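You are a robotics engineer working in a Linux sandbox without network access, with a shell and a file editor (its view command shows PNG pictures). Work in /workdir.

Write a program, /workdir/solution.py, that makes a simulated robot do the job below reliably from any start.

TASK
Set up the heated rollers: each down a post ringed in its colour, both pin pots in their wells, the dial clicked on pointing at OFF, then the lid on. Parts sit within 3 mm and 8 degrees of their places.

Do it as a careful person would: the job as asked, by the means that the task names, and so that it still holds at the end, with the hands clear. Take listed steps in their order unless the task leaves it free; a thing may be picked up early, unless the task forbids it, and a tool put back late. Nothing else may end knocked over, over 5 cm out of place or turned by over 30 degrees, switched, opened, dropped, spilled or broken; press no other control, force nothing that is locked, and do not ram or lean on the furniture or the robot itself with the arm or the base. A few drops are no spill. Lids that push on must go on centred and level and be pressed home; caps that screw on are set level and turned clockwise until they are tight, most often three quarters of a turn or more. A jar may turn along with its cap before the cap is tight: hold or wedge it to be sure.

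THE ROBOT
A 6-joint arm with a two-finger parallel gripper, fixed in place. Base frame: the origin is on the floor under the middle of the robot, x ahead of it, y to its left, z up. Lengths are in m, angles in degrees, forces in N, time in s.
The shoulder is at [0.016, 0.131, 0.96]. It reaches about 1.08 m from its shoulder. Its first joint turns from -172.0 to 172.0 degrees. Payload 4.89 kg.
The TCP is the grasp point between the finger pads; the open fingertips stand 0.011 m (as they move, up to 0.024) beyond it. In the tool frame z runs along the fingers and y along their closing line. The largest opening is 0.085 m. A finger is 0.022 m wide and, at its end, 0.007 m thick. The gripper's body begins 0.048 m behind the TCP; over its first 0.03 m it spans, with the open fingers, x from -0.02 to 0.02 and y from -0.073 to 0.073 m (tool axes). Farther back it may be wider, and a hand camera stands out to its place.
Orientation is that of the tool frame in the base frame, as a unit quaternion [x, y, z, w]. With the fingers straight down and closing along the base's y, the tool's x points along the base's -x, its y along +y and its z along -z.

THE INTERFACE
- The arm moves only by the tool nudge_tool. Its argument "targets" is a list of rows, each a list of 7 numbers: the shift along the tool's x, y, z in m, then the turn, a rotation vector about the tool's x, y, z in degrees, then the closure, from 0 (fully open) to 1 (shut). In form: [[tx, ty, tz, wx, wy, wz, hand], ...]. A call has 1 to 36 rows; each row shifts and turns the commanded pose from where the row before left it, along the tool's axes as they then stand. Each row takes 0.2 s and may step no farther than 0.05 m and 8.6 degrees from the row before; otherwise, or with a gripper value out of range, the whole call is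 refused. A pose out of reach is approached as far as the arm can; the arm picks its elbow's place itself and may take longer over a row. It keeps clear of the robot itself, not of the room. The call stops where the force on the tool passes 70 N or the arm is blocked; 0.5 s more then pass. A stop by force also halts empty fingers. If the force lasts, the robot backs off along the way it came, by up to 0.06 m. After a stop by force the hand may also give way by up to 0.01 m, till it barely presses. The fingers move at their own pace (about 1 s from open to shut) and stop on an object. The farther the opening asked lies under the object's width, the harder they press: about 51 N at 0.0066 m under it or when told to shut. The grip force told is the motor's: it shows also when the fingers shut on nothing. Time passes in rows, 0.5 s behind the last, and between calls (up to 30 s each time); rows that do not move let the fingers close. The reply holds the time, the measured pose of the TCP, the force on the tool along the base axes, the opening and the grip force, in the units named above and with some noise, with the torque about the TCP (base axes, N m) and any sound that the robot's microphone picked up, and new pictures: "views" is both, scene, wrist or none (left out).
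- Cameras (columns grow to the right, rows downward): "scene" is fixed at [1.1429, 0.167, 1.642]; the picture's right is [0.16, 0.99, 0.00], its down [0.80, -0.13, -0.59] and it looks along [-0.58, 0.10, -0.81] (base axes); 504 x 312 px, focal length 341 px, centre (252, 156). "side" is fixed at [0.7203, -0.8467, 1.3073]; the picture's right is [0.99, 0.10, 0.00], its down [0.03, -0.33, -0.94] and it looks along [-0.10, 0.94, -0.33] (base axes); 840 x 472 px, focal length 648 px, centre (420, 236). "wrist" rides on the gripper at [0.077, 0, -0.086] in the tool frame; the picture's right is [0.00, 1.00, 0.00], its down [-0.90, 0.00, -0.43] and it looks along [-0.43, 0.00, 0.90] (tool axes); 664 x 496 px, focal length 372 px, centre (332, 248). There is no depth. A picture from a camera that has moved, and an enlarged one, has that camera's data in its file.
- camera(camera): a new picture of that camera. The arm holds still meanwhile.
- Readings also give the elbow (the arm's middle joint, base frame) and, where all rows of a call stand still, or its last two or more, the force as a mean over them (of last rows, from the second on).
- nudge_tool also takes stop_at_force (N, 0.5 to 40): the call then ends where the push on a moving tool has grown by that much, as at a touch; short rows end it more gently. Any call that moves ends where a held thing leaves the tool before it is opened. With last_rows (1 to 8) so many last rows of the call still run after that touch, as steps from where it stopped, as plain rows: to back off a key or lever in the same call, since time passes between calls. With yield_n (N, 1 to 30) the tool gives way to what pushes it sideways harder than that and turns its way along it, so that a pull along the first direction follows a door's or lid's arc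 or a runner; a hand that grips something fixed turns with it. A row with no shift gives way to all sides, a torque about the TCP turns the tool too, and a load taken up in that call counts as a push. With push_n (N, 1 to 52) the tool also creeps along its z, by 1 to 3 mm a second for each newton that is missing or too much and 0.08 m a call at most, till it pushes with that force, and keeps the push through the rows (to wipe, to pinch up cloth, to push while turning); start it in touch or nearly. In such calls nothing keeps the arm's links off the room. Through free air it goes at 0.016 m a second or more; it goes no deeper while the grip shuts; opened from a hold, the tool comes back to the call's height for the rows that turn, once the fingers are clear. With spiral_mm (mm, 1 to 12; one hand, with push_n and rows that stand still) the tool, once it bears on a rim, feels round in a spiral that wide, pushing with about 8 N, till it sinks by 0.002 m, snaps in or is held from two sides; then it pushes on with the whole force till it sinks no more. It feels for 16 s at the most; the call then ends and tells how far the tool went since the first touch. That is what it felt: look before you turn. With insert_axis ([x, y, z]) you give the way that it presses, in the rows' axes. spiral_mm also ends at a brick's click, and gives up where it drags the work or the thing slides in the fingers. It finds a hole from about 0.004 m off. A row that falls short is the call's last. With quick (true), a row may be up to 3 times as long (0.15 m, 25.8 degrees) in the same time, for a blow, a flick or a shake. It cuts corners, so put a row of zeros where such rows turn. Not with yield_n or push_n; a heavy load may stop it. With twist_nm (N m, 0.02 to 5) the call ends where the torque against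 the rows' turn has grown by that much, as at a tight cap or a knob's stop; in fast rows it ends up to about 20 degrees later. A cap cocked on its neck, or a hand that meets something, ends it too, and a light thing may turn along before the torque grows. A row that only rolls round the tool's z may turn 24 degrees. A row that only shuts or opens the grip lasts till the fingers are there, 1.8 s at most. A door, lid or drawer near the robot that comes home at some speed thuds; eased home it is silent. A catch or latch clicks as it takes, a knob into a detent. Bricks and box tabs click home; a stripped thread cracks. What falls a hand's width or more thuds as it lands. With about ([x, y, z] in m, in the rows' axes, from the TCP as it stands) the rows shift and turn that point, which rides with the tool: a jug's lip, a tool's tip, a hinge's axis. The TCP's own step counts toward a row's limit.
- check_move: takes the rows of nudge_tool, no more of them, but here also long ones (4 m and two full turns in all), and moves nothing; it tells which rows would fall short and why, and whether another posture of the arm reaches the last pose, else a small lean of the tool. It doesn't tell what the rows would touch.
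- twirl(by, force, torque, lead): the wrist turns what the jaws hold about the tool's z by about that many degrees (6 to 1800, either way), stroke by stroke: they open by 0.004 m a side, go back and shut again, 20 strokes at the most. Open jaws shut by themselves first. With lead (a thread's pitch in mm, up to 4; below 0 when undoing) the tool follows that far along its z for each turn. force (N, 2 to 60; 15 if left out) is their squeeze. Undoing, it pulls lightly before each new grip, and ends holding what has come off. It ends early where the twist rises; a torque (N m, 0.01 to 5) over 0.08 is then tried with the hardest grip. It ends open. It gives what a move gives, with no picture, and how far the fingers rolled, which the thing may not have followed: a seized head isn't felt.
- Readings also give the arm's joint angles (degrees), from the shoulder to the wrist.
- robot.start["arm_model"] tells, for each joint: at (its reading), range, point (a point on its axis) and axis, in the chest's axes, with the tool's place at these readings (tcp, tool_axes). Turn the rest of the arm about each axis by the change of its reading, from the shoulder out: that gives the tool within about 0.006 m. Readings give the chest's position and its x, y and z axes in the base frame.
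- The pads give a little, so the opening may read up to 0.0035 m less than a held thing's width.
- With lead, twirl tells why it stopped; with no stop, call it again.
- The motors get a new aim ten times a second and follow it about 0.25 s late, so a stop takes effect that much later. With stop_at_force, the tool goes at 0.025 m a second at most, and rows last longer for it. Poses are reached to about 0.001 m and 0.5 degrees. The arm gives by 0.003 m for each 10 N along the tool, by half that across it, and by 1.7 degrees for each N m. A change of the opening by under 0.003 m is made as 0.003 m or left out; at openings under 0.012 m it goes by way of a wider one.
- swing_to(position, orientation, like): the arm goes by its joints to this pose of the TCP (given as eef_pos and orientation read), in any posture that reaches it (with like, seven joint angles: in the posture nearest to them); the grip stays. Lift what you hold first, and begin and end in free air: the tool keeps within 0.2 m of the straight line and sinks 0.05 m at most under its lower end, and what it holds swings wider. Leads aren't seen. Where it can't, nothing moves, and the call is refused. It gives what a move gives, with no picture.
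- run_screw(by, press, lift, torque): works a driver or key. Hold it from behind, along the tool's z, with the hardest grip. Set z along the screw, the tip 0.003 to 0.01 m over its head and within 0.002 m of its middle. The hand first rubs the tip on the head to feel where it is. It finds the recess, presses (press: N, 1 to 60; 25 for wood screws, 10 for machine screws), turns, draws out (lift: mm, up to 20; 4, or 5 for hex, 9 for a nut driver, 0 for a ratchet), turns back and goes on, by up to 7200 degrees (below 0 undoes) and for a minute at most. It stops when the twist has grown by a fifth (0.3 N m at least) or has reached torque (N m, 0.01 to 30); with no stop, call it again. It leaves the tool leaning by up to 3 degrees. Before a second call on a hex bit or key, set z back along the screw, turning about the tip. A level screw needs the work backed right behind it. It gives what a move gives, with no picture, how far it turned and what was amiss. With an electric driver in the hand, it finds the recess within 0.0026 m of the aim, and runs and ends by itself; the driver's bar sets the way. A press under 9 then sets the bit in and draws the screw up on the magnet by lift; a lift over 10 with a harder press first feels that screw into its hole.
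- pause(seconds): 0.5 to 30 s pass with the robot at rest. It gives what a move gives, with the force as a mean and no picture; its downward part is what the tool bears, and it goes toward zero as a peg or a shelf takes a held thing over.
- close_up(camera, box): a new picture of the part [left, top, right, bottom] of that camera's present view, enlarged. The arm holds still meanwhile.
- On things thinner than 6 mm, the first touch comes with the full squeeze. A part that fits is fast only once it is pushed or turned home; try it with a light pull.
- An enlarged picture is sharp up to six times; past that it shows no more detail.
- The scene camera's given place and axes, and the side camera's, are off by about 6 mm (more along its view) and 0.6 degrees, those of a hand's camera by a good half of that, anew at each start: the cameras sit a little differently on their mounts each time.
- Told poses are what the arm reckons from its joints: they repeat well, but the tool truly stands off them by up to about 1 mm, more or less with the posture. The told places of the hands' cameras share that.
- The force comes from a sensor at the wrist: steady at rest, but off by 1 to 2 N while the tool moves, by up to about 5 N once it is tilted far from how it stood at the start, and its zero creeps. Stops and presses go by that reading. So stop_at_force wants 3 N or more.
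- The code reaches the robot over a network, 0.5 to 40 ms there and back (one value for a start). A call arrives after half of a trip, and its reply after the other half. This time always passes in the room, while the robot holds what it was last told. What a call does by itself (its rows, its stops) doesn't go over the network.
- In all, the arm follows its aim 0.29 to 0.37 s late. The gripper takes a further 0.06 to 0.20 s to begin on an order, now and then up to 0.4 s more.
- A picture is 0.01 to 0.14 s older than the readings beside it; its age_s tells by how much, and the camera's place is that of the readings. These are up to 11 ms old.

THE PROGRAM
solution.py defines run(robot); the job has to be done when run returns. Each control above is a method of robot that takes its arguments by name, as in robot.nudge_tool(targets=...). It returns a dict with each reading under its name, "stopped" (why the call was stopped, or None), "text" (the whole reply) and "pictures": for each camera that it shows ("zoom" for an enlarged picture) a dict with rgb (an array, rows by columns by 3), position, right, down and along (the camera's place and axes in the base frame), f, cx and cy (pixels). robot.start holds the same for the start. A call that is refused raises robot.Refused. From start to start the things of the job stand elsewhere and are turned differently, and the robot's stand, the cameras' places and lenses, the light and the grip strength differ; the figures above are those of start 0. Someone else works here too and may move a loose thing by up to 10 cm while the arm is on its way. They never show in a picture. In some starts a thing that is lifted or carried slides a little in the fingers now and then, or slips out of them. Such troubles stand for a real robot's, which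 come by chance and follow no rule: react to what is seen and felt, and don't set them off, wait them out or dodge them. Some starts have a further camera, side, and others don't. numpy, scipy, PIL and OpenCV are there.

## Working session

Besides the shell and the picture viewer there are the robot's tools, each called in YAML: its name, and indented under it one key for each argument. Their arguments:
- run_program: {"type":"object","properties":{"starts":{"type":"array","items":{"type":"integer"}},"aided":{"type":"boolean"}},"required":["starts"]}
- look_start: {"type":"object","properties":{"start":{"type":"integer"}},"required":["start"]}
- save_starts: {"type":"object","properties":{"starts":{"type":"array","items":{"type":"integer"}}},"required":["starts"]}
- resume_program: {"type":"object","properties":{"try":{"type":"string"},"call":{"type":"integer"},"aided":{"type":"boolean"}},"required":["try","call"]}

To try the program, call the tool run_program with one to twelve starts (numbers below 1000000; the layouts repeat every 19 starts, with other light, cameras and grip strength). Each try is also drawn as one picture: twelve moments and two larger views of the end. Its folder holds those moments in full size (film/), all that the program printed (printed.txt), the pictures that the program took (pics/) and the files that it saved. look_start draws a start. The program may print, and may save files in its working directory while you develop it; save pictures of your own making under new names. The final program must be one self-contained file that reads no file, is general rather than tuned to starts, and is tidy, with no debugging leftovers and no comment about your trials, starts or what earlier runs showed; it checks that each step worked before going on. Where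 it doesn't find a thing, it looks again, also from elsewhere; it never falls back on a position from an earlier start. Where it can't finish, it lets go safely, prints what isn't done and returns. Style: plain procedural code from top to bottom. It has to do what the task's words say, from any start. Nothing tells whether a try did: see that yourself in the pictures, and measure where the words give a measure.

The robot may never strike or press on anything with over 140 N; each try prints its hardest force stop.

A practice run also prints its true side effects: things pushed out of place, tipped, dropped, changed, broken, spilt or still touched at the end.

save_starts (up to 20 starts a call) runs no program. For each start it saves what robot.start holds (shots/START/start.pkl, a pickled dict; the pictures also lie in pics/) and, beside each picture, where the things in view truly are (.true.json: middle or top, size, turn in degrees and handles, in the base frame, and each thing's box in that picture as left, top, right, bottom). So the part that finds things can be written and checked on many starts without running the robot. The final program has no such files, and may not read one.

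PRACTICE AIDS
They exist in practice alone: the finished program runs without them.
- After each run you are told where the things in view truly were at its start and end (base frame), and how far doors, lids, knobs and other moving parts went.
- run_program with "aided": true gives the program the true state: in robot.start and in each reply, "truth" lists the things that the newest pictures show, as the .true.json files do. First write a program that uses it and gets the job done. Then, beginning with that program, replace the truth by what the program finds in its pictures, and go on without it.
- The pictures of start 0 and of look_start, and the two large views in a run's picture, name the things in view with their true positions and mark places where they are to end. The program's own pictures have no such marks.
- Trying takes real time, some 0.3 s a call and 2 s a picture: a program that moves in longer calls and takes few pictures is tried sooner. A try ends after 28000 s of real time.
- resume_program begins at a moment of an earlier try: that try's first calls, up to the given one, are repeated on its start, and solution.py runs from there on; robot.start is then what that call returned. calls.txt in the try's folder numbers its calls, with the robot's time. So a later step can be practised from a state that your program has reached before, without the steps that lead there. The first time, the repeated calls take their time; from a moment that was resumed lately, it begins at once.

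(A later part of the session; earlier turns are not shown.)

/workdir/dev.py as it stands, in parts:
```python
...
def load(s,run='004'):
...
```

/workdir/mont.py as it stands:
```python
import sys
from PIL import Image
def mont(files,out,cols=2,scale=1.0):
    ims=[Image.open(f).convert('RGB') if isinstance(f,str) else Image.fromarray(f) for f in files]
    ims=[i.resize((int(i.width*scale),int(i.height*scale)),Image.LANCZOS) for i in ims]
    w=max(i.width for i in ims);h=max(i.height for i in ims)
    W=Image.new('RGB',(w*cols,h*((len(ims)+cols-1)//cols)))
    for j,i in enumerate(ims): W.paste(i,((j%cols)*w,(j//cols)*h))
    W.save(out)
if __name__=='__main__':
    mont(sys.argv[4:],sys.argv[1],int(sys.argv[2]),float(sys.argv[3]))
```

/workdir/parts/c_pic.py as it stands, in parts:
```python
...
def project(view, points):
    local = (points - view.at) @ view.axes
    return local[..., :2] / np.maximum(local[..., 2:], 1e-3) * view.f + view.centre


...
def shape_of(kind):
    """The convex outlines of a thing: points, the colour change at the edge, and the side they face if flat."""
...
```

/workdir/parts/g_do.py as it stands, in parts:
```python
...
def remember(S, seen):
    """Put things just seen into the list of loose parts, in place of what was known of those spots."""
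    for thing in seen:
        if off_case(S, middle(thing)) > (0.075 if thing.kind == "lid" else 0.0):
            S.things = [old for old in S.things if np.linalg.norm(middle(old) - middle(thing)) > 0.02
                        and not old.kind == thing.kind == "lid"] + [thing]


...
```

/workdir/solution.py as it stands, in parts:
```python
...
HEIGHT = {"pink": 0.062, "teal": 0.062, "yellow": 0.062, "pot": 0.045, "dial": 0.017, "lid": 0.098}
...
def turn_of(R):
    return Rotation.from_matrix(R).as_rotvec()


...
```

run_program:
  starts: [7,8,9,10,11,12,13,14,15,16,17,18]

```text
start 7: the program ran to its end; ended at 377 s after 258 calls; force stops 0; side effects: hr roller2 is still touched; picture: runs/008_start7/film.png
truly, at the start (base frame, m): large roller middle [0.689, 0.218, 0.799], turned 116.0 degrees; large roller middle [0.794, 0.192, 0.799], turned -155.0 degrees; large roller middle [0.941, 0.273, 0.782], turned -48.0 degrees; large roller middle [0.43, 0.517, 0.799], turned -35.0 degrees; medium roller middle [0.45, 0.61, 0.799], turned -131.0 degrees; medium roller middle [0.38, 0.567, 0.799], turned 0.0 degrees; medium roller middle [0.784, 0.312, 0.799], turned -50.0 degrees; medium roller middle [0.84, 0.264, 0.799], turned 61.0 degrees; small roller middle [0.331, 0.517, 0.799], turned 10.0 degrees; small roller middle [0.857, 0.156, 0.799], turned -4.0 degrees; pin pot middle [0.372, 0.437, 0.79], turned 155.0 degrees; pin pot middle [0.76, 0.046, 0.79], turned -162.0 degrees; roller lid middle [0.278, 0.663, 0.817], turned 45.0 degrees; heat dial middle [0.717, 0.13, 0.776], turned -95.0 degrees
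truly, at the end (base frame, m): large roller middle [0.571, 0.453, 0.84], turned 135.0 degrees; large roller middle [0.609, 0.415, 0.84], turned -45.0 degrees; large roller middle [0.645, 0.38, 0.84], turned 132.0 degrees; large roller middle [0.535, 0.489, 0.84], turned -45.0 degrees; medium roller middle [0.536, 0.416, 0.84], turned 135.0 degrees; medium roller middle [0.499, 0.453, 0.84], turned -41.0 degrees; medium roller middle [0.572, 0.379, 0.84], turned -45.0 degrees; medium roller middle [0.609, 0.342, 0.84], turned 135.0 degrees; small roller middle [0.499, 0.379, 0.84], turned -45.0 degrees; small roller middle [0.535, 0.342, 0.84], turned -45.0 degrees; pin pot middle [0.372, 0.437, 0.79], turned 155.0 degrees; pin pot middle [0.76, 0.046, 0.79], turned -162.0 degrees; roller lid middle [0.278, 0.663, 0.817], turned 45.0 degrees; heat dial middle [0.717, 0.13, 0.776], turned -95.0 degrees; roller case middle [0.575, 0.377, 0.811], turned -45.0 degrees; craft board middle [0.541, 0.4, 0.764], turned -45.0 degrees
truly, parts that move: face brush head turns from 0 (shut) to 360 (open) degrees: 0 at the start, 0 to 0 on the way, 0 at the end; palette lid turns from 0 (shut) to 115 (open) degrees: -0 at the start, -0 to -0 on the way, -0 at the end; right bench drawer slides from 0 (shut) to 280 (open) mm: 0 at the start, 0 to 0 on the way, 0 at the end

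start 8: the program ran to its end; ended at 169 s after 123 calls; force stops 0; side effects: none; picture: runs/008_start8/film.png
truly, at the start (base frame, m): large roller middle [0.647, 0.229, 0.799], turned -20.0 degrees; large roller middle [0.694, 0.163, 0.799], turned 139.0 degrees; large roller middle [0.784, 0.192, 0.799], turned -78.0 degrees; large roller middle [0.359, 0.517, 0.799], turned -35.0 degrees; medium roller middle [0.408, 0.567, 0.799], turned -110.0 degrees; medium roller middle [0.34, 0.583, 0.799], turned 175.0 degrees; medium roller middle [0.696, 0.279, 0.799], turned -60.0 degrees; medium roller middle [0.792, 0.307, 0.78], turned 83.0 degrees; small roller middle [0.264, 0.561, 0.799], turned 170.0 degrees; small roller middle [0.763, 0.103, 0.799], turned 80.0 degrees; pin pot middle [0.276, 0.459, 0.79], turned -92.0 degrees; pin pot middle [0.702, 0.025, 0.79], turned -20.0 degrees; roller lid middle [0.204, 0.67, 0.817], turned -139.0 degrees; heat dial middle [0.617, 0.15, 0.776], turned -121.0 degrees; craft board middle [0.47, 0.4, 0.764], turned -45.0 degrees; roller case middle [0.504, 0.377, 0.811], turned -45.0 degrees
truly, at the end (base frame, m): large roller middle [0.502, 0.453, 0.84], turned -46.0 degrees; large roller middle [0.69, 0.16, 0.799], turned 136.0 degrees; large roller middle [0.784, 0.192, 0.799], turned -78.0 degrees; large roller middle [0.465, 0.49, 0.84], turned -45.0 degrees; medium roller middle [0.408, 0.567, 0.799], turned -110.0 degrees; medium roller middle [0.428, 0.453, 0.84], turned 135.0 degrees; medium roller middle [0.696, 0.279, 0.799], turned -60.0 degrees; medium roller middle [0.792, 0.307, 0.78], turned 83.0 degrees; small roller middle [0.427, 0.379, 0.84], turned 136.0 degrees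; small roller middle [0.763, 0.103, 0.799], turned 80.0 degrees; pin pot middle [0.276, 0.459, 0.79], turned -92.0 degrees; pin pot middle [0.702, 0.025, 0.79], turned -20.0 degrees; roller lid middle [0.204, 0.67, 0.817], turned -139.0 degrees; heat dial middle [0.617, 0.15, 0.776], turned -121.0 degrees; mask spatula middle [0.827, 0.291, 0.763], turned -45.0 degrees; roller case middle [0.504, 0.377, 0.811], turned -45.0 degrees
truly, parts that move: face brush head turns from 0 (shut) to 360 (open) degrees: 0 at the start, 0 to 0 on the way, 0 at the end; palette lid turns from 0 (shut) to 115 (open) degrees: -0 at the start, -0 to -0 on the way, -0 at the end; right bench drawer slides from 0 (shut) to 280 (open) mm: 0 at the start, 0 to 0 on the way, 0 at the end

start 9: the program ran to its end; ended at 476 s after 337 calls; force stops 0; side effects: none; picture: runs/008_start9/film.png
truly, at the start (base frame, m): large roller middle [0.593, 0.199, 0.799], turned 126.0 degrees; large roller middle [0.661, 0.145, 0.799], turned -85.0 degrees; large roller middle [0.805, 0.144, 0.799], turned -87.0 degrees; large roller middle [0.343, 0.486, 0.799], turned 19.0 degrees; medium roller middle [0.397, 0.564, 0.799], turned 51.0 degrees; medium roller middle [0.3, 0.559, 0.799], turned 156.0 degrees; medium roller middle [0.682, 0.282, 0.799], turned 68.0 degrees; medium roller middle [0.697, 0.211, 0.799], turned 130.0 degrees; small roller middle [0.225, 0.506, 0.799], turned 105.0 degrees; small roller middle [0.692, 0.086, 0.799], turned 20.0 degrees; pin pot middle [0.279, 0.467, 0.79], turned -67.0 degrees; pin pot middle [0.643, 0.035, 0.79], turned -109.0 degrees; roller lid middle [0.172, 0.628, 0.817], turned 45.0 degrees; heat dial middle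 [0.552, 0.094, 0.776], turned -77.0 degrees; nail polish cap middle [0.247, 0.757, 0.799], turned -43.0 degrees; nail polish cap middle [0.216, 0.791, 0.799], turned -57.0 degrees
truly, at the end (base frame, m): large roller middle [0.466, 0.418, 0.84], turned 135.0 degrees; large roller middle [0.502, 0.38, 0.84], turned -46.0 degrees; large roller middle [0.54, 0.344, 0.84], turned -45.0 degrees; large roller middle [0.429, 0.455, 0.84], turned -45.0 degrees; medium roller middle [0.429, 0.381, 0.84], turned -45.0 degrees; medium roller middle [0.392, 0.418, 0.84], turned 135.0 degrees; medium roller middle [0.502, 0.308, 0.84], turned 135.0 degrees; medium roller middle [0.466, 0.344, 0.84], turned 135.0 degrees; small roller middle [0.393, 0.344, 0.84], turned 135.0 degrees; small roller middle [0.429, 0.307, 0.84], turned 135.0 degrees; pin pot middle [0.355, 0.38, 0.831], turned -103.0 degrees; pin pot middle [0.465, 0.271, 0.831], turned -94.0 degrees; roller lid middle [0.446, 0.362, 0.851], turned -45.0 degrees; heat dial middle [0.522, 0.231, 0.811], turned -60.0 degrees; roller case middle [0.468, 0.341, 0.811], turned -45.0 degrees; craft board middle [0.435, 0.364, 0.764], turned -45.0 degrees
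truly, parts that move: face brush head turns from 0 (shut) to 360 (open) degrees: 0 at the start, 0 to 0 on the way, 0 at the end; palette lid turns from 0 (shut) to 115 (open) degrees: -0 at the start, -0 to -0 on the way, -0 at the end; right bench drawer slides from 0 (shut) to 280 (open) mm: 0 at the start, 0 to 0 on the way, 0 at the end; face brush button slides from 0 (shut) to 2 (open) mm: -0 at the start, -0 to -0 on the way, -0 at the end

start 10: the program ran to its end; ended at 91 s after 57 calls; force stops 0; side effects: none; picture: runs/008_start10/film.png
truly, at the start (base frame, m): large roller middle [0.611, 0.194, 0.799], turned -20.0 degrees; large roller middle [0.661, 0.145, 0.799], turned -85.0 degrees; large roller middle [0.751, 0.126, 0.799], turned 132.0 degrees; large roller middle [0.322, 0.465, 0.799], turned -52.0 degrees; medium roller middle [0.346, 0.542, 0.799], turned 7.0 degrees; medium roller middle [0.274, 0.531, 0.799], turned 0.0 degrees; medium roller middle [0.684, 0.25, 0.799], turned 21.0 degrees; medium roller middle [0.791, 0.244, 0.779], turned 155.0 degrees; small roller middle [0.237, 0.466, 0.799], turned 22.0 degrees; small roller middle [0.69, 0.099, 0.799], turned 135.0 degrees; pin pot middle [0.274, 0.432, 0.79], turned -45.0 degrees; pin pot middle [0.695, 0.022, 0.79], turned -116.0 degrees; roller lid middle [0.172, 0.628, 0.817], turned 45.0 degrees; heat dial middle [0.578, 0.122, 0.776], turned 179.0 degrees; nail polish cap middle [0.247, 0.757, 0.799], turned -43.0 degrees; craft board middle [0.435, 0.364, 0.764], turned -45.0 degrees
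truly, at the end (base frame, m): large roller middle [0.611, 0.194, 0.799], turned -20.0 degrees; large roller middle [0.661, 0.145, 0.799], turned -85.0 degrees; large roller middle [0.751, 0.126, 0.799], turned 132.0 degrees; large roller middle [0.324, 0.471, 0.799], turned -58.0 degrees; medium roller middle [0.346, 0.542, 0.799], turned 7.0 degrees; medium roller middle [0.274, 0.531, 0.799], turned 0.0 degrees; medium roller middle [0.684, 0.25, 0.799], turned 21.0 degrees; medium roller middle [0.791, 0.244, 0.779], turned 155.0 degrees; small roller middle [0.392, 0.345, 0.84], turned -46.0 degrees; small roller middle [0.69, 0.099, 0.799], turned 136.0 degrees; pin pot middle [0.274, 0.432, 0.79], turned -45.0 degrees; pin pot middle [0.695, 0.022, 0.79], turned -116.0 degrees; roller lid middle [0.172, 0.628, 0.817], turned 45.0 degrees; heat dial middle [0.578, 0.122, 0.776], turned 179.0 degrees; craft board middle [0.435, 0.364, 0.764], turned -45.0 degrees; roller case middle [0.468, 0.341, 0.811], turned -45.0 degrees
truly, parts that move: face brush head turns from 0 (shut) to 360 (open) degrees: 0 at the start, 0 to 0 on the way, 0 at the end; palette lid turns from 0 (shut) to 115 (open) degrees: -0 at the start, -0 to -0 on the way, -0 at the end

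start 11: the program ran to its end; ended at 427 s after 293 calls; force stops 0; side effects: hr pot1 is still touched; picture: runs/008_start11/film.png
truly, at the start (base frame, m): large roller middle [0.788, 0.23, 0.799], turned -20.0 degrees; large roller middle [0.838, 0.18, 0.799], turned -85.0 degrees; large roller middle [0.939, 0.135, 0.799], turned -119.0 degrees; large roller middle [0.5, 0.517, 0.799], turned -35.0 degrees; medium roller middle [0.55, 0.567, 0.799], turned -110.0 degrees; medium roller middle [0.47, 0.593, 0.799], turned 68.0 degrees; medium roller middle [0.857, 0.275, 0.799], turned -10.0 degrees; medium roller middle [0.887, 0.23, 0.799], turned 40.0 degrees; small roller middle [0.375, 0.512, 0.799], turned 58.0 degrees; small roller middle [0.885, 0.11, 0.799], turned 164.0 degrees; pin pot middle [0.443, 0.481, 0.79], turned -151.0 degrees; pin pot middle [0.846, 0.064, 0.79], turned -135.0 degrees; roller lid middle [0.316, 0.68, 0.817], turned -52.0 degrees; heat dial middle [0.782, 0.156, 0.776], turned 34.0 degrees
truly, at the end (base frame, m): large roller middle [0.642, 0.453, 0.84], turned -45.0 degrees; large roller middle [0.679, 0.417, 0.84], turned -45.0 degrees; large roller middle [0.716, 0.38, 0.84], turned -44.0 degrees; large roller middle [0.606, 0.489, 0.84], turned -45.0 degrees; medium roller middle [0.606, 0.417, 0.84], turned -45.0 degrees; medium roller middle [0.569, 0.453, 0.84], turned 135.0 degrees; medium roller middle [0.643, 0.379, 0.84], turned 135.0 degrees; medium roller middle [0.679, 0.344, 0.84], turned 135.0 degrees; small roller middle [0.57, 0.379, 0.84], turned -45.0 degrees; small roller middle [0.606, 0.343, 0.84], turned 136.0 degrees; pin pot middle [0.532, 0.416, 0.831], turned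 165.0 degrees; pin pot middle [0.643, 0.306, 0.839], turned -134.0 degrees; roller lid middle [0.316, 0.68, 0.817], turned -52.0 degrees; heat dial middle [0.782, 0.156, 0.776], turned 34.0 degrees; roller case middle [0.645, 0.377, 0.811], turned -45.0 degrees; craft board middle [0.612, 0.4, 0.764], turned -45.0 degrees
truly, parts that move: face brush head turns from 0 (shut) to 360 (open) degrees: 0 at the start, 0 to 0 on the way, 0 at the end; palette lid turns from 0 (shut) to 115 (open) degrees: -0 at the start, -0 to -0 on the way, -0 at the end; glass cleaner trigger turns from 0 (shut) to 22 (open) degrees: -0 at the start, -0 to -0 on the way, -0 at the end; left bench drawer slides from 0 (shut) to 280 (open) mm: 0 at the start, 0 to 0 on the way, 0 at the end; right bench drawer slides from 0 (shut) to 280 (open) mm: 0 at the start, 0 to 0 on the way, 0 at the end

start 12: the program ran to its end; ended at 169 s after 99 calls; force stops 0; side effects: hr roller5 on the floor; picture: runs/008_start12/film.png
truly, at the start (base frame, m): large roller middle [0.766, 0.261, 0.799], turned -46.0 degrees; large roller middle [0.85, 0.243, 0.799], turned 100.0 degrees; large roller middle [0.973, 0.269, 0.799], turned -93.0 degrees; large roller middle [0.5, 0.588, 0.799], turned -35.0 degrees; medium roller middle [0.568, 0.67, 0.799], turned 5.0 degrees; medium roller middle [0.451, 0.638, 0.799], turned 0.0 degrees; medium roller middle [0.896, 0.431, 0.776], turned -49.0 degrees; medium roller middle [0.915, 0.331, 0.799], turned -91.0 degrees; small roller middle [0.401, 0.588, 0.799], turned 10.0 degrees; small roller middle [0.903, 0.156, 0.799], turned 92.0 degrees; pin pot middle [0.451, 0.539, 0.79], turned -45.0 degrees; pin pot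 middle [0.809, 0.118, 0.79], turned 143.0 degrees; roller lid middle [0.329, 0.758, 0.817], turned -28.0 degrees; heat dial middle [0.765, 0.167, 0.776], turned -96.0 degrees; craft board middle [0.612, 0.47, 0.764], turned -45.0 degrees; roller case middle [0.645, 0.447, 0.811], turned -45.0 degrees
truly, at the end (base frame, m): large roller middle [0.766, 0.261, 0.799], turned -46.0 degrees; large roller middle [0.85, 0.243, 0.799], turned 100.0 degrees; large roller middle [0.973, 0.269, 0.799], turned -93.0 degrees; large roller middle [0.606, 0.561, 0.84], turned -45.0 degrees; medium roller middle [0.568, 0.67, 0.799], turned 5.0 degrees; medium roller middle [0.353, 0.588, 0.783], turned 0.0 degrees; medium roller middle [0.896, 0.431, 0.776], turned -49.0 degrees; medium roller middle [0.915, 0.331, 0.799], turned -91.0 degrees; small roller middle [0.569, 0.45, 0.84], turned -45.0 degrees; small roller middle [0.903, 0.156, 0.799], turned 92.0 degrees; pin pot middle [0.451, 0.519, 0.79], turned -55.0 degrees; pin pot middle [0.809, 0.118, 0.79], turned 143.0 degrees; roller lid middle [0.329, 0.758, 0.817], turned -28.0 degrees; heat dial middle [0.765, 0.167, 0.776], turned -96.0 degrees; palette lid middle [0.606, 0.734, 0.773], turned to -0.0 degrees (shut 0.0, open 115.0); eyeshadow palette middle [0.607, 0.734, 0.764], turned -34.0 degrees
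truly, parts that move: face brush head turns from 0 (shut) to 360 (open) degrees: 0 at the start, 0 to 0 on the way, 0 at the end; palette lid turns from 0 (shut) to 115 (open) degrees: -0 at the start, -0 to -0 on the way, -0 at the end; glass cleaner trigger turns from 0 (shut) to 22 (open) degrees: -0 at the start, -0 to -0 on the way, -0 at the end; face brush button slides from 0 (shut) to 2 (open) mm: -0 at the start, -0 to -0 on the way, -0 at the end

start 13: the program ran to its end; ended at 479 s after 339 calls; force stops 0; side effects: none; picture: runs/008_start13/film.png
truly, at the start (base frame, m): large roller middle [0.682, 0.265, 0.799], turned -20.0 degrees; large roller middle [0.731, 0.215, 0.799], turned -85.0 degrees; large roller middle [0.83, 0.215, 0.799], turned 25.0 degrees; large roller middle [0.394, 0.553, 0.799], turned -35.0 degrees; medium roller middle [0.406, 0.63, 0.799], turned 89.0 degrees; medium roller middle [0.345, 0.602, 0.799], turned 0.0 degrees; medium roller middle [0.746, 0.349, 0.799], turned 110.0 degrees; medium roller middle [0.788, 0.282, 0.799], turned -90.0 degrees; small roller middle [0.285, 0.541, 0.799], turned -48.0 degrees; small roller middle [0.781, 0.166, 0.799], turned -75.0 degrees; pin pot middle [0.345, 0.503, 0.79], turned -45.0 degrees; pin pot middle [0.739, 0.098, 0.79], turned 101.0 degrees; roller lid middle [0.243, 0.698, 0.817], turned 45.0 degrees; heat dial middle [0.682, 0.166, 0.776], turned -95.0 degrees; roller case middle [0.539, 0.412, 0.811], turned -45.0 degrees; craft board middle [0.505, 0.435, 0.764], turned -45.0 degrees
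truly, at the end (base frame, m): large roller middle [0.536, 0.488, 0.84], turned -45.0 degrees; large roller middle [0.573, 0.452, 0.84], turned -46.0 degrees; large roller middle [0.61, 0.416, 0.84], turned -45.0 degrees; large roller middle [0.499, 0.525, 0.84], turned -45.0 degrees; medium roller middle [0.499, 0.452, 0.84], turned 135.0 degrees; medium roller middle [0.463, 0.488, 0.84], turned -45.0 degrees; medium roller middle [0.537, 0.415, 0.84], turned 135.0 degrees; medium roller middle [0.573, 0.378, 0.84], turned -45.0 degrees; small roller middle [0.463, 0.415, 0.84], turned -45.0 degrees; small roller middle [0.5, 0.378, 0.84], turned -45.0 degrees; pin pot middle [0.426, 0.451, 0.831], turned -90.0 degrees; pin pot middle [0.537, 0.342, 0.831], turned 102.0 degrees; roller lid middle [0.518, 0.433, 0.851], turned -45.0 degrees; heat dial middle [0.593, 0.302, 0.813], turned -46.0 degrees; roller case middle [0.539, 0.412, 0.811], turned -45.0 degrees; craft board middle [0.506, 0.435, 0.764], turned -45.0 degrees
truly, parts that move: face brush head turns from 0 (shut) to 360 (open) degrees: 0 at the start, 0 to 0 on the way, 0 at the end; palette lid turns from 0 (shut) to 115 (open) degrees: -0 at the start, -0 to -0 on the way, -0 at the end; right bench drawer slides from 0 (shut) to 280 (open) mm: 0 at the start, 0 to 0 on the way, 0 at the end; face brush button slides from 0 (shut) to 2 (open) mm: -0 at the start, -0 to -0 on the way, -0 at the end

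start 14: the program ran to its end; ended at 557 s after 359 calls; force stops 0; side effects: none; picture: runs/008_start14/film.png
truly, at the start (base frame, m): large roller middle [0.823, 0.265, 0.799], turned -20.0 degrees; large roller middle [0.873, 0.215, 0.799], turned -85.0 degrees; large roller middle [1.06, 0.263, 0.778], turned -48.0 degrees; large roller middle [0.536, 0.553, 0.799], turned -35.0 degrees; medium roller middle [0.585, 0.602, 0.799], turned -110.0 degrees; medium roller middle [0.499, 0.591, 0.799], turned 48.0 degrees; medium roller middle [0.869, 0.296, 0.799], turned 59.0 degrees; medium roller middle [0.944, 0.196, 0.799], turned 116.0 degrees; small roller middle [0.412, 0.557, 0.799], turned -112.0 degrees; small roller middle [0.941, 0.131, 0.799], turned -69.0 degrees; pin pot middle [0.486, 0.503, 0.79], turned -45.0 degrees; pin pot middle [0.883, 0.1, 0.79], turned -59.0 degrees; roller lid middle [0.384, 0.698, 0.817], turned 45.0 degrees; heat dial middle [0.788, 0.176, 0.776], turned 173.0 degrees
truly, at the end (base frame, m): large roller middle [0.677, 0.488, 0.84], turned -46.0 degrees; large roller middle [0.714, 0.451, 0.84], turned -45.0 degrees; large roller middle [0.75, 0.415, 0.84], turned 134.0 degrees; large roller middle [0.64, 0.525, 0.84], turned -45.0 degrees; medium roller middle [0.64, 0.452, 0.84], turned -45.0 degrees; medium roller middle [0.604, 0.488, 0.84], turned -45.0 degrees; medium roller middle [0.676, 0.415, 0.84], turned 134.0 degrees; medium roller middle [0.714, 0.378, 0.84], turned 135.0 degrees; small roller middle [0.603, 0.415, 0.84], turned -45.0 degrees; small roller middle [0.641, 0.378, 0.84], turned -45.0 degrees; pin pot middle [0.567, 0.451, 0.831], turned -91.0 degrees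; pin pot middle [0.676, 0.341, 0.831], turned -59.0 degrees; roller lid middle [0.659, 0.433, 0.851], turned -45.0 degrees; heat dial middle [0.733, 0.301, 0.811], turned -45.0 degrees; roller case middle [0.68, 0.412, 0.811], turned -45.0 degrees; craft board middle [0.647, 0.435, 0.764], turned -45.0 degrees
truly, parts that move: face brush head turns from 0 (shut) to 360 (open) degrees: 0 at the start, 0 to 0 on the way, 0 at the end; palette lid turns from 0 (shut) to 115 (open) degrees: -0 at the start, -0 to -0 on the way, -0 at the end; left bench drawer slides from 0 (shut) to 280 (open) mm: 0 at the start, 0 to 0 on the way, 0 at the end; right bench drawer slides from 0 (shut) to 280 (open) mm: 0 at the start, 0 to 0 on the way, 0 at the end

start 15: the program ran to its end; ended at 522 s after 357 calls; force stops 0; side effects: none; picture: runs/008_start15/film.png
truly, at the start (base frame, m): large roller middle [0.682, 0.265, 0.799], turned -20.0 degrees; large roller middle [0.732, 0.215, 0.799], turned -85.0 degrees; large roller middle [0.83, 0.215, 0.799], turned 25.0 degrees; large roller middle [0.433, 0.583, 0.799], turned -132.0 degrees; medium roller middle [0.505, 0.64, 0.785], turned -32.0 degrees; medium roller middle [0.381, 0.657, 0.799], turned -98.0 degrees; medium roller middle [0.762, 0.326, 0.799], turned 31.0 degrees; medium roller middle [0.805, 0.296, 0.799], turned -96.0 degrees; small roller middle [0.295, 0.553, 0.799], turned 10.0 degrees; small roller middle [0.801, 0.173, 0.799], turned -115.0 degrees; pin pot middle [0.33, 0.512, 0.79], turned 109.0 degrees; pin pot middle [0.738, 0.091, 0.79], turned 125.0 degrees; roller lid middle [0.243, 0.698, 0.817], turned 45.0 degrees; heat dial middle [0.643, 0.154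, 0.776], turned 106.0 degrees; roller case middle [0.539, 0.412, 0.811], turned -45.0 degrees; craft board middle [0.506, 0.435, 0.764], turned -45.0 degrees
truly, at the end (base frame, m): large roller middle [0.5, 0.526, 0.84], turned -45.0 degrees; large roller middle [0.574, 0.452, 0.84], turned -45.0 degrees; large roller middle [0.61, 0.416, 0.84], turned -47.0 degrees; large roller middle [0.536, 0.489, 0.84], turned 135.0 degrees; medium roller middle [0.573, 0.379, 0.84], turned 135.0 degrees; medium roller middle [0.463, 0.488, 0.84], turned -45.0 degrees; medium roller middle [0.5, 0.452, 0.84], turned 135.0 degrees; medium roller middle [0.537, 0.416, 0.84], turned -45.0 degrees; small roller middle [0.462, 0.415, 0.84], turned -45.0 degrees; small roller middle [0.499, 0.378, 0.84], turned -45.0 degrees; pin pot middle [0.425, 0.451, 0.831], turned 63.0 degrees; pin pot middle [0.536, 0.341, 0.831], turned 124.0 degrees; roller lid middle [0.517, 0.433, 0.851], turned -45.0 degrees; heat dial middle [0.593, 0.302, 0.811], turned -45.0 degrees; roller case middle [0.539, 0.412, 0.811], turned -45.0 degrees; craft board middle [0.506, 0.435, 0.764], turned -45.0 degrees
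truly, parts that move: face brush head turns from 0 (shut) to 360 (open) degrees: 0 at the start, 0 to 0 on the way, 0 at the end; palette lid turns from 0 (shut) to 115 (open) degrees: -0 at the start, -0 to -0 on the way, -0 at the end; right bench drawer slides from 0 (shut) to 280 (open) mm: 0 at the start, 0 to 0 on the way, 0 at the end; face brush button slides from 0 (shut) to 2 (open) mm: -0 at the start, -0 to -0 on the way, -0 at the end

start 16: the program ran to its end; ended at 522 s after 359 calls; force stops 0; side effects: none; picture: runs/008_start16/film.png
truly, at the start (base frame, m): large roller middle [0.717, 0.229, 0.799], turned -20.0 degrees; large roller middle [0.75, 0.171, 0.799], turned -124.0 degrees; large roller middle [0.832, 0.141, 0.799], turned 62.0 degrees; large roller middle [0.43, 0.517, 0.799], turned -35.0 degrees; medium roller middle [0.457, 0.571, 0.799], turned 40.0 degrees; medium roller middle [0.367, 0.589, 0.799], turned -62.0 degrees; medium roller middle [0.767, 0.279, 0.799], turned -60.0 degrees; medium roller middle [0.823, 0.249, 0.799], turned -126.0 degrees; small roller middle [0.307, 0.513, 0.799], turned -85.0 degrees; small roller middle [0.804, 0.077, 0.799], turned 10.0 degrees; pin pot middle [0.38, 0.468, 0.79], turned -45.0 degrees; pin pot middle [0.759, 0.031, 0.79], turned 110.0 degrees; roller lid middle [0.278, 0.663, 0.817], turned 45.0 degrees; heat dial middle [0.684, 0.108, 0.776], turned 138.0 degrees; roller case middle [0.575, 0.377, 0.811], turned -45.0 degrees; craft board middle [0.541, 0.4, 0.764], turned -45.0 degrees
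truly, at the end (base frame, m): large roller middle [0.571, 0.453, 0.84], turned -45.0 degrees; large roller middle [0.608, 0.417, 0.84], turned -45.0 degrees; large roller middle [0.645, 0.38, 0.84], turned 136.0 degrees; large roller middle [0.535, 0.49, 0.84], turned -45.0 degrees; medium roller middle [0.535, 0.416, 0.84], turned -45.0 degrees; medium roller middle [0.498, 0.453, 0.84], turned -45.0 degrees; medium roller middle [0.571, 0.38, 0.84], turned -45.0 degrees; medium roller middle [0.609, 0.343, 0.84], turned -45.0 degrees; small roller middle [0.498, 0.38, 0.84], turned -45.0 degrees; small roller middle [0.535, 0.342, 0.84], turned -45.0 degrees; pin pot middle [0.461, 0.416, 0.831], turned -90.0 degrees; pin pot middle [0.572, 0.306, 0.831], turned 125.0 degrees; roller lid middle [0.553, 0.397, 0.851], turned -45.0 degrees; heat dial middle [0.629, 0.267, 0.813], turned -45.0 degrees; roller case middle [0.575, 0.377, 0.811], turned -45.0 degrees; craft board middle [0.541, 0.4, 0.764], turned -45.0 degrees
truly, parts that move: face brush head turns from 0 (shut) to 360 (open) degrees: 0 at the start, 0 to 0 on the way, 0 at the end; mask pump slides from 0 (shut) to 11 (open) mm: -0 at the start, -0 to -0 on the way, -0 at the end; palette lid turns from 0 (shut) to 115 (open) degrees: -0 at the start, -0 to -0 on the way, -0 at the end; left bench drawer slides from 0 (shut) to 280 (open) mm: 0 at the start, 0 to 0 on the way, 0 at the end; right bench drawer slides from 0 (shut) to 280 (open) mm: 0 at the start, 0 to 0 on the way, 0 at the end

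start 17: the program ran to its end; ended at 707 s after 407 calls; force stops 0; side effects: none; picture: runs/008_start17/film.png
truly, at the start (base frame, m): large roller middle [0.67, 0.077, 0.799], turned 4.0 degrees; large roller middle [0.734, 0.051, 0.799], turned 47.0 degrees; large roller middle [0.856, 0.073, 0.799], turned 171.0 degrees; large roller middle [0.37, 0.378, 0.799], turned -27.0 degrees; medium roller middle [0.463, 0.536, 0.788], turned -12.0 degrees; medium roller middle [0.308, 0.434, 0.799], turned -169.0 degrees; medium roller middle [0.77, 0.19, 0.799], turned -101.0 degrees; medium roller middle [0.759, 0.12, 0.799], turned -120.0 degrees; small roller middle [0.234, 0.422, 0.799], turned 43.0 degrees; small roller middle [0.786, -0.018, 0.799], turned 78.0 degrees; pin pot middle [0.308, 0.351, 0.79], turned -128.0 degrees; pin pot middle [0.733, -0.06, 0.79], turned 16.0 degrees; roller lid middle [0.234, 0.576, 0.817], turned 136.0 degrees; heat dial middle [0.653, 0.001, 0.776], turned 126.0 degrees; roller case middle [0.539, 0.27, 0.811], turned -45.0 degrees
truly, at the end (base frame, m): large roller middle [0.537, 0.347, 0.84], turned -45.0 degrees; large roller middle [0.573, 0.31, 0.84], turned 135.0 degrees; large roller middle [0.61, 0.274, 0.84], turned 135.0 degrees; large roller middle [0.5, 0.384, 0.84], turned -45.0 degrees; medium roller middle [0.463, 0.536, 0.788], turned -12.0 degrees; medium roller middle [0.462, 0.347, 0.84], turned 136.0 degrees; medium roller middle [0.537, 0.273, 0.84], turned -45.0 degrees; medium roller middle [0.499, 0.31, 0.84], turned -45.0 degrees; small roller middle [0.463, 0.273, 0.84], turned -45.0 degrees; small roller middle [0.499, 0.236, 0.84], turned 135.0 degrees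; pin pot middle [0.308, 0.351, 0.79], turned -128.0 degrees; pin pot middle [0.733, -0.06, 0.79], turned 16.0 degrees; roller lid middle [0.234, 0.576, 0.817], turned 136.0 degrees; heat dial middle [0.653, 0.001, 0.776], turned 126.0 degrees; palette lid middle [0.501, 0.557, 0.773], turned to -0.0 degrees (shut 0.0, open 115.0); eyeshadow palette middle [0.501, 0.557, 0.764], turned -34.0 degrees
truly, parts that move: face brush head turns from 0 (shut) to 360 (open) degrees: 0 at the start, 0 to 0 on the way, 0 at the end; left bench drawer slides from 0 (shut) to 280 (open) mm: 0 at the start, 0 to 0 on the way, 0 at the end; palette lid turns from 0 (shut) to 115 (open) degrees: -0 at the start, -0 to -0 on the way, -0 at the end; right bench drawer slides from 0 (shut) to 280 (open) mm: 0 at the start, 0 to 0 on the way, 0 at the end; face brush button slides from 0 (shut) to 2 (open) mm: -0 at the start, -0 to -0 on the way, -0 at the end; mask pump slides from 0 (shut) to 11 (open) mm: -0 at the start, -0 to -0 on the way, -0 at the end

start 18: the program ran to its end; ended at 512 s after 356 calls; force stops 0; side effects: none; picture: runs/008_start18/film.png
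truly, at the start (base frame, m): large roller middle [0.593, 0.168, 0.799], turned -48.0 degrees; large roller middle [0.675, 0.176, 0.799], turned 0.0 degrees; large roller middle [0.804, 0.145, 0.799], turned -105.0 degrees; large roller middle [0.323, 0.482, 0.799], turned -35.0 degrees; medium roller middle [0.371, 0.557, 0.799], turned -9.0 degrees; medium roller middle [0.242, 0.516, 0.799], turned 26.0 degrees; medium roller middle [0.66, 0.273, 0.799], turned -154.0 degrees; medium roller middle [0.766, 0.266, 0.78], turned -53.0 degrees; small roller middle [0.206, 0.458, 0.799], turned -84.0 degrees; small roller middle [0.675, 0.06, 0.799], turned 155.0 degrees; pin pot middle [0.267, 0.398, 0.79], turned -32.0 degrees; pin pot middle [0.652, 0.006, 0.79], turned 68.0 degrees; roller lid middle [0.172, 0.628, 0.817], turned 45.0 degrees; heat dial middle [0.586, 0.067, 0.776], turned 166.0 degrees; mask spatula middle [0.791, 0.255, 0.763], turned -45.0 degrees; roller case middle [0.468, 0.341, 0.811], turned -45.0 degrees
truly, at the end (base frame, m): large roller middle [0.466, 0.418, 0.84], turned -45.0 degrees; large roller middle [0.503, 0.381, 0.84], turned -45.0 degrees; large roller middle [0.539, 0.343, 0.84], turned -45.0 degrees; large roller middle [0.429, 0.454, 0.84], turned -45.0 degrees; medium roller middle [0.429, 0.381, 0.84], turned -45.0 degrees; medium roller middle [0.392, 0.418, 0.84], turned -45.0 degrees; medium roller middle [0.465, 0.344, 0.84], turned -45.0 degrees; medium roller middle [0.503, 0.307, 0.84], turned 135.0 degrees; small roller middle [0.392, 0.345, 0.84], turned -45.0 degrees; small roller middle [0.429, 0.308, 0.84], turned 135.0 degrees; pin pot middle [0.356, 0.381, 0.831], turned -59.0 degrees; pin pot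 middle [0.465, 0.271, 0.831], turned 83.0 degrees; roller lid middle [0.447, 0.364, 0.851], turned -45.0 degrees; heat dial middle [0.522, 0.231, 0.811], turned -45.0 degrees; roller case middle [0.469, 0.341, 0.811], turned -45.0 degrees; craft board middle [0.435, 0.364, 0.764], turned -45.0 degrees
truly, parts that move: face brush head turns from 0 (shut) to 360 (open) degrees: 0 at the start, 0 to 0 on the way, 0 at the end; palette lid turns from 0 (shut) to 115 (open) degrees: -0 at the start, -0 to -0 on the way, -0 at the end; right bench drawer slides from 0 (shut) to 280 (open) mm: 0 at the start, 0 to 0 on the way, 0 at the end; face brush button slides from 0 (shut) to 2 (open) mm: -0 at the start, -0 to -0 on the way, -0 at the end
```

```bash
cd /workdir
for s in 7 8 10 11 12; do echo == $s; tail -13 runs/008_start$s/log.txt | cut -c1-260; done
```

```text
== 7
eef_pos: [0.6453, 0.3794, 0.8736]
orientation: [-0.004, 1.0, 0.002, -0.002]
force: [-2.1, -2.3, 1.3]
moment: [0.17, -0.09, 0.03]
width: 0.0356
grip_force: 22.6
joint angles: [21.8, 35.0, 0.0, 84.4, 119.2, 89.7, 21.3]
elbow: [0.2841, 0.0969, 1.308]
joints allow a turn about the tool's z of: [150.0, -190.0]
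chest position: [0.0, -0.0003, 0.9599]
chest axes: [[1.0, 0.0, 0.0], [0.0, 1.0, 0.0], [0.0, 0.0, 1.0]]
stopped in row 19: the force on the tool changed by as much as was asked; the commanded pose now lies on the row's line, as far along as the tool got
  hand [0.5 1. ] [ 1.1 -0.1  0.1] [0.9 2.3 2.2] 0.0356
== 8
eef_pos: [0.6601, 0.2181, 0.9579]
orientation: [-0.028, 1.0, -0.003, 0.003]
force: [0.5, -0.2, -0.1]
moment: [0.05, 0.06, -0.02]
width: 0.0285
grip_force: 0.0
joint angles: [8.0, 22.5, 0.0, 90.6, 113.3, 90.3, 4.8]
elbow: [0.2201, 0.0288, 1.3529]
joints allow a turn about the tool's z of: [170.0, -180.0]
chest position: [0.0002, -0.0, 0.96]
chest axes: [[1.0, -0.0001, -0.0001], [0.0001, 1.0, 0.0001], [0.0001, -0.0001, 1.0]]
heard: thud
stopped in row 7: the held thing left the tool; the commanded pose is now the measured one
== 10
  LOST time: 91.0
eef_pos: [0.3222, 0.4655, 0.9488]
orientation: [-0.072, 0.997, 0.003, -0.002]
force: [-0.3, -0.1, 0.0]
moment: [0.02, -0.04, -0.02]
width: 0.0284
grip_force: 0.1
joint angles: [45.9, 9.8, 0.0, 108.9, 118.8, 89.5, 37.7]
elbow: [0.1049, 0.057, 1.379]
joints allow a turn about the tool's z of: [130.0, -210.0]
chest position: [0.0, -0.0001, 0.96]
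chest axes: [[1.0, 0.0, 0.0], [0.0, 1.0, 0.0], [0.0, 0.0, 1.0]]
stopped in row 4: the held thing left the tool; the commanded pose is now the measured one
== 11
eef_pos: [0.6437, 0.3061, 0.8637]
orientation: [-0.01, 1.0, 0.001, -0.003]
force: [0.0, -0.1, -0.8]
moment: [0.03, 0.0, -0.01]
width: 0.03
grip_force: 25.1
joint angles: [15.9, 31.2, 0.0, 92.5, 123.4, 89.8, 14.8]
elbow: [0.2698, 0.067, 1.323]
joints allow a turn about the tool's z of: [160.0, -190.0]
chest position: [0.0001, 0.0001, 0.9601]
chest axes: [[1.0, 0.0, 0.0], [0.0, 1.0, 0.0], [0.0, 0.0, 1.0]]
stopped in row 6: the force on the tool changed by as much as was asked; the commanded pose now lies on the row's line, as far along as the tool got
  hand [0.84] [0.4 0.5 2. ] [-0.1  0.1  0. ] 0.03
== 12
  LOST time: 169.3
eef_pos: [0.475, 0.6146, 0.9599]
orientation: [-0.545, 0.838, 0.002, 0.002]
force: [-0.2, 0.3, -0.3]
moment: [-0.04, -0.01, 0.03]
width: 0.0235
grip_force: 0.2
joint angles: [45.5, 36.0, 0.0, 69.2, 105.4, 89.9, -20.5]
elbow: [0.23, 0.1829, 1.304]
joints allow a turn about the tool's z of: [190.0, -150.0]
chest position: [-0.0001, -0.0, 0.9601]
chest axes: [[1.0, 0.0, 0.0], [0.0, 1.0, 0.0], [0.0, 0.0, 1.0]]
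stopped in row 6: the held thing left the tool; the commanded pose is now the measured one
```

```bash
cd /workdir && for s in 9 13 16 14 15 18; do echo == $s; grep -A13 "^dial" runs/008_start$s/log.txt | grep -v "^lid\|inspect lid\|case" | cut -c1-200; done; echo == 17; tail -12 runs/008_start17/log.txt | cut -c1-200
```

```text
== 9
dial [0.553 0.093 0.779] 403
  inspect dial [0.88 1.  ] [0.5522 0.0939 0.7774] 0.0 12.4
  above [0.94 1.  ] [1. 1.] [0.5522 0.0939 0.7765] 12.3
  grip 0.0299 38.5 [0.0, -0.1, 0.5]
  hand [0.73 1.  ] [-0.3 -0.2 10.9] [-0.  0. -0.] 0.0299
  hand [0.59 0.98] [ 0.8 -0.3  8.7] [-1.   1.6 14.7] 0.0297
  aim [-0.5 -0. ]
  down 7.2 True [1.8, -1.0, -0.2] None
  push 20 0.4 [0.0, -2.9, 20.1] None
  push 32 -2.4 [-3.2, -4.4, 30.4] snap
  back -2.4 [4.5, -2.7, 0.4]
  sits [0.97 1.  ] [ 0.7 -1.5  1.5] [  0.    0.  -13.9]
== 13
dial [0.681 0.165 0.778] 398
  inspect dial [1. 1.] [0.6815 0.1656 0.7773] 0.0 -4.8
  above [1. 1.] [1. 1.] [0.6815 0.1656 0.7762] -4.8
  grip 0.03 48.2 [-0.2, 0.0, 1.1]
  hand [0.8 1. ] [-0.4 -0.1 11. ] [-0.   0.1  0. ] 0.03
  hand [0.64 1.  ] [0.4 0.3 9.7] [ 0.   1.3 -0.2] 0.03
  aim [0.4 0.3]
  down 8.3 True [-0.2, 0.1, 0.2] None
  push 20 1.5 [-1.9, -4.4, 19.7] None
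  push 32 -4.2 [-3.7, -2.1, 28.8] None
  push 42 -4.7 [-5.6, -1.3, 41.8] None
  push 52 -4.7 [-7.8, -3.4, 53.7] None
  back -4.6 [0.3, -1.6, 24.2]
== 16
dial [0.683 0.108 0.778] 436
  inspect dial [1. 1.] [0.6831 0.1084 0.7774] 0.0 -131.3
  above [1. 1.] [0.98 1.  ] [0.6832 0.1083 0.777 ] -131.2
  grip 0.0299 36.1 [-0.6, -1.1, 0.6]
  hand [0.86 1.  ] [-0.1  0.3 11.2] [0.  0.1 0. ] 0.0299
  hand [0.64 1.  ] [ 1.2  0.4 10.4] [-0.1  1.6  0.2] 0.0299
  aim [ 0.3 -0.6]
  down 1.5 True [2.9, -1.0, 0.7] None
  push 20 1.2 [0.4, -2.7, 20.8] None
  push 32 -5.2 [-2.2, -3.2, 29.6] None
  push 42 -5.6 [-3.5, -1.4, 43.4] None
  push 52 -5.7 [-5.4, -1.9, 51.9] None
  back -5.4 [0.1, -0.5, 25.3]
== 14
dial [0.788 0.174 0.779] 480
  inspect dial [1. 1.] [0.7872 0.1749 0.7771] 0.0 -97.4
  above [0.99 1.  ] [1. 1.] [0.7871 0.1749 0.7767] -97.4
  grip 0.03 36.6 [0.0, -0.3, 0.1]
  hand [0.75 1.  ] [-0.6 -0.3 10.4] [ 0.   0.  -0.1] 0.03
  hand [0.61 1.  ] [ 1.2 -0.3  9.9] [-0.   1.4  0.2] 0.03
  aim [ 0.7 -0.2]
  down 8.5 True [2.2, -0.7, -1.1] None
  push 20 0.4 [-1.7, -2.5, 19.2] snap
  back 0.5 [4.2, -1.1, -2.3]
  sits [0.97 1.  ] [ 0.2 -1.1  1.3] [ 0.   0.  -0.5]
== 15
dial [0.644 0.154 0.778] 443
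  inspect dial [0.97 1.  ] [0.6436 0.1543 0.7769] 0.0 -163.7
  above [0.98 1.  ] [1. 1.] [0.6436 0.1543 0.7766] -163.6
  grip 0.0299 29.7 [0.2, -0.1, 0.5]
  hand [0.73 1.  ] [-0.6  0.5 10.2] [-0.   0.1  0.1] 0.0299
  hand [0.8 1. ] [-0.1 -0.4  9.4] [0.1 1.3 0. ] 0.0299
  aim [-0.   0.5]
  down 10.5 True [0.7, -0.5, -0.4] None
  push 20 7.8 [1.0, -3.5, 19.8] None
  push 32 -4.1 [-1.7, -5.1, 31.2] snap
  back -4.0 [4.2, -2.8, 6.1]
  sits [0.97 1.  ] [ 1.2 -0.8  1.4] [0.  0.  0.2]
== 18
dial [0.587 0.067 0.777] 434
  inspect dial [1. 1.] [0.5867 0.0676 0.7767] 0.0 -103.5
  above [0.96 1.  ] [0.92 1.  ] [0.5867 0.0676 0.7764] -103.5
  grip 0.0301 40.0 [0.1, -0.1, 1.1]
  hand [0.78 1.  ] [ 0.2  0.5 10.5] [0.  0.  0.1] 0.0301
  hand [0.7 1. ] [ 0.5 -0.6  9.8] [-0.2  1.5  0. ] 0.0301
  aim [ 0.  -0.3]
  down 2.1 True [0.1, -0.3, 1.1] None
  push 20 1.8 [-2.1, -1.2, 19.8] None
  push 32 -4.4 [-6.1, -1.6, 34.9] snap
  back -4.4 [0.7, 0.1, 0.7]
  sits [0.98 1.  ] [ 0.7 -1.4  0.2] [ 0.  0. -0.]
== 17
teal [0.465 0.535 0.785] 659
  search 0.3 0.02 ['pot', 'lid', 'pot', 'dial']
  search -0.28 0.02 ['pot', 'dial', 'pot', 'lid']
  search 0.36 0.14 ['pot', 'pot', 'lid', 'dial']
  search -0.42 0.06 ['pot', 'pot', 'dial', 'lid', 'teal']
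teal [0.465 0.535 0.785] 681
  search 0.3 0.02 ['pot', 'lid', 'pot', 'dial']
  search -0.28 0.02 ['pot', 'dial', 'pot', 'lid']
  search 0.36 0.14 ['pot', 'pot', 'lid', 'dial']
  search -0.42 0.06 ['pot', 'pot', 'dial', 'lid', 'teal']
teal [0.466 0.534 0.784] 702
not done ('pink', 'teal', 'yellow')
```

```bash
cd /workdir
grep -B12 JAM runs/008_start7/log.txt | cut -c1-200; grep -B9 JAM runs/008_start11/log.txt | cut -c1-200; for s in 8 10 12; do grep -B4 LOST runs/008_start$s/log.txt | cut -c1-160; done; tail -5 runs/008_start12/calls.txt | cut -c1-300; ls runs/008_start17/pics | tail -4; ls runs/008_start12/film
```

```text
  approach None [ 0.     -0.0003 -0.    ]
  grip 0.036 22.4 [-0.4, -0.1, -0.8]
  stood [0.0004 0.0004 0.0001] True [1.3, -0.1, 0.4]
pink [0.381 0.566 0.8  ] 349
  inspect pink [1.   0.95] [0.3819 0.567  0.7997] 0.0 -29.0
  above [0.95 0.98] [0.91 1.  ] [0.3818 0.5671 0.7997] -29.1
  grip 0.0356 23.0 [0.5, -0.6, 1.3]
  hand [0.7 1. ] [ 0.  -0.5 -2.1] [ 0.  -0.1  0.1] 0.0356
  case [0.6 0.8] [-0.  -0.4  0. ] 0.04
  hand [0.77 1.  ] [-0.8 -0.1  2.4] [-0.1 -0.   2.6] 0.0356
  aim [ 0.4 -0.1]
  down 4.4 True [-2.1, -2.3, 1.3] None
  JAM time: 376.6
pot [0.846 0.063 0.791] 403
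  inspect pot [1.] [0.8454 0.064  0.7907] 0.0 0.0
  above [1.] [1.] [0.8454 0.0641 0.7903] 0.0
  grip 0.03 25.7 [-0.2, -0.1, 0.0]
  hand [0.91] [1.  0.2 1.9] [-0.  -0.1 -0. ] 0.03
  case [0.6] [-1.1 -0.9  0. ] 0.01
  hand [0.8] [0.4 0.3 2. ] [ 0.   0.1 -0. ] 0.03
  aim [-0.1  0.2]
  down 7.4 True [0.0, -0.1, -0.8] None
  JAM time: 426.9
  inspect pink [1.   0.89] [0.6936 0.1644 0.7994] 0.0 -40.9
  above [1.   0.94] [1. 1.] [0.6936 0.1643 0.7987] -40.9
  grip 0.0357 23.1 [0.0, -0.6, 0.3]
  hand [0.72 0.67] [ 0.   0.2 -2.6] [-0.  -0.1  0.3] 0.0357
  LOST time: 169.3
  inspect pink [1.   0.64] [0.3226 0.4654 0.7997] 0.0 -51.8
  above [0.98 0.83] [0.94 1.  ] [0.3225 0.4653 0.7983] -52.0
  grip 0.036 30.9 [-0.3, 0.2, 0.1]
  hand [0.78 1.  ] [-0.3  0.7 -2.3] [-0.1  0.  -0.1] 0.036
  LOST time: 91.0
  inspect teal [1.   0.66] [0.4504 0.6378 0.8008] 0.0 -0.1
  above [0.92 0.84] [0.91 1.  ] [0.4503 0.6378 0.7997] -0.1
  grip 0.0299 34.6 [0.0, 0.2, 0.2]
  hand [0.64 0.92] [-0.3  0.6 -2.5] [ 0.   0.1 -0.1] 0.0299
  LOST time: 169.3
95 164.9 s nudge_tool
96 166.0 s nudge_tool
97 166.0 s close_up
98 167.3 s nudge_tool
99 169.3 s nudge_tool
452_wrist.json
452_wrist.png
454_wrist.json
454_wrist.png
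00_0s.png
01_14s.png
02_27s.png
03_49s.png
04_66s.png
05_83s.png
06_93s.png
07_105s.png
08_121s.png
09_141s.png
10_159s.png
11_169s.png
```

```bash
cd /workdir && cat > t12.py <<'E'
import pickle,glob,builtins
import numpy as np
from solution import *
print=builtins.print
def items(f):
    with open(f,'rb') as h:
        while True:
            try: yield pickle.load(h)
            except EOFError: return
if __name__=='__main__':
  rows={}
  for f in sorted(glob.glob('runs/008*/hand.pkl')):
    L=list(items(f))
    for a,b in zip(L,L[1:]):
        if np.allclose(b[1].p,a[2].p):
            held,seen=b[1],b[2]; k=held.kind
            bot=lambda t:t.p-t.R[:,2]*HEIGHT[k]
            d=np.r_[(bot(seen)-bot(held))*1000,np.degrees(turn_of(seen.R@held.R.T))]
            rows.setdefault(k,[]).append(d)
            if np.abs(d[:3]).max()>2.0 or np.abs(d[3:]).max()>2: print(f,k,round(b[3]),d.round(1),seen.match.round(2))
  for k,v in rows.items(): print(k,len(v),np.median(v,0).round(2),(1.48*np.median(abs(v-np.median(v,0)),0)).round(2))
E
python3 t12.py
```

```text
runs/008_start14/hand.pkl dial 504 [ 2.2  0.  -0.5 -0.   1.4  0.2] [0.61 1.  ]
runs/008_start7/hand.pkl teal 116 [-1.2  0.   1.1  0.   0.2 -4.1] [0.72 0.95]
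runs/008_start7/hand.pkl pink 370 [-0.9  0.5  4.5 -0.1 -0.   2.6] [0.77 1.  ]
runs/008_start9/hand.pkl dial 421 [ 1.5  0.3 -2.2 -1.   1.6 14.7] [0.59 0.98]
yellow 21 [-0.32  0.25  0.43 -0.1   0.15 -0.21] [0.36 0.3  0.38 0.1  0.07 0.31]
pink 39 [-0.31  0.02  0.72 -0.02  0.27 -0.14] [0.47 0.29 0.42 0.1  0.07 0.29]
teal 36 [-0.33  0.08  0.6  -0.03  0.22  0.03] [0.52 0.44 0.35 0.13 0.12 0.52]
pot 14 [-0.12  0.01  0.26  0.04  0.12 -0.  ] [0.23 0.28 0.3  0.2  0.33 0.  ]
dial 6 [ 1.34  0.08 -0.72 -0.06  1.46  0.1 ] [0.68 0.34 0.16 0.15 0.16 0.13]
lid 6 [-0.15 -0.54 -0.25  0.2   0.01  0.08] [0.53 0.69 0.28 0.06 0.13 0.06]
```

```bash
cd /workdir && cat > t13.py <<'E'
from t12 import *
from mont import mont
def draw(view,thing,outs=None):
    im=np.ascontiguousarray(view.rgb.astype(np.uint8)).copy()
    for cloud,_,side in shape_of(thing.kind):
        px=project(view,thing.p+cloud@thing.R.T)
        cv2.polylines(im,[np.int32((cv2.convexHull(np.float32(px))-0.5)*16)],True,(0,255,0),1,cv2.LINE_AA,4)
    return im
if __name__=='__main__':
  ims=[]
  L=list(items('runs/008_start14/hand.pkl'))
  for k in ('dial','pot'):
    ims+=[draw(a[0],a[2]) for a in L if a[1].kind==k][:2]
  print([i.shape for i in ims])
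  mont(ims,'v/a.png',2,0.9)
E
python3 t13.py; python3 mont.py v/b.png 2 1.0 runs/008_start17/pics/452_wrist.png runs/008_start17/pics/454_wrist.png
```

```text
[(496, 664, 3), (496, 664, 3), (496, 664, 3), (496, 664, 3)]
```

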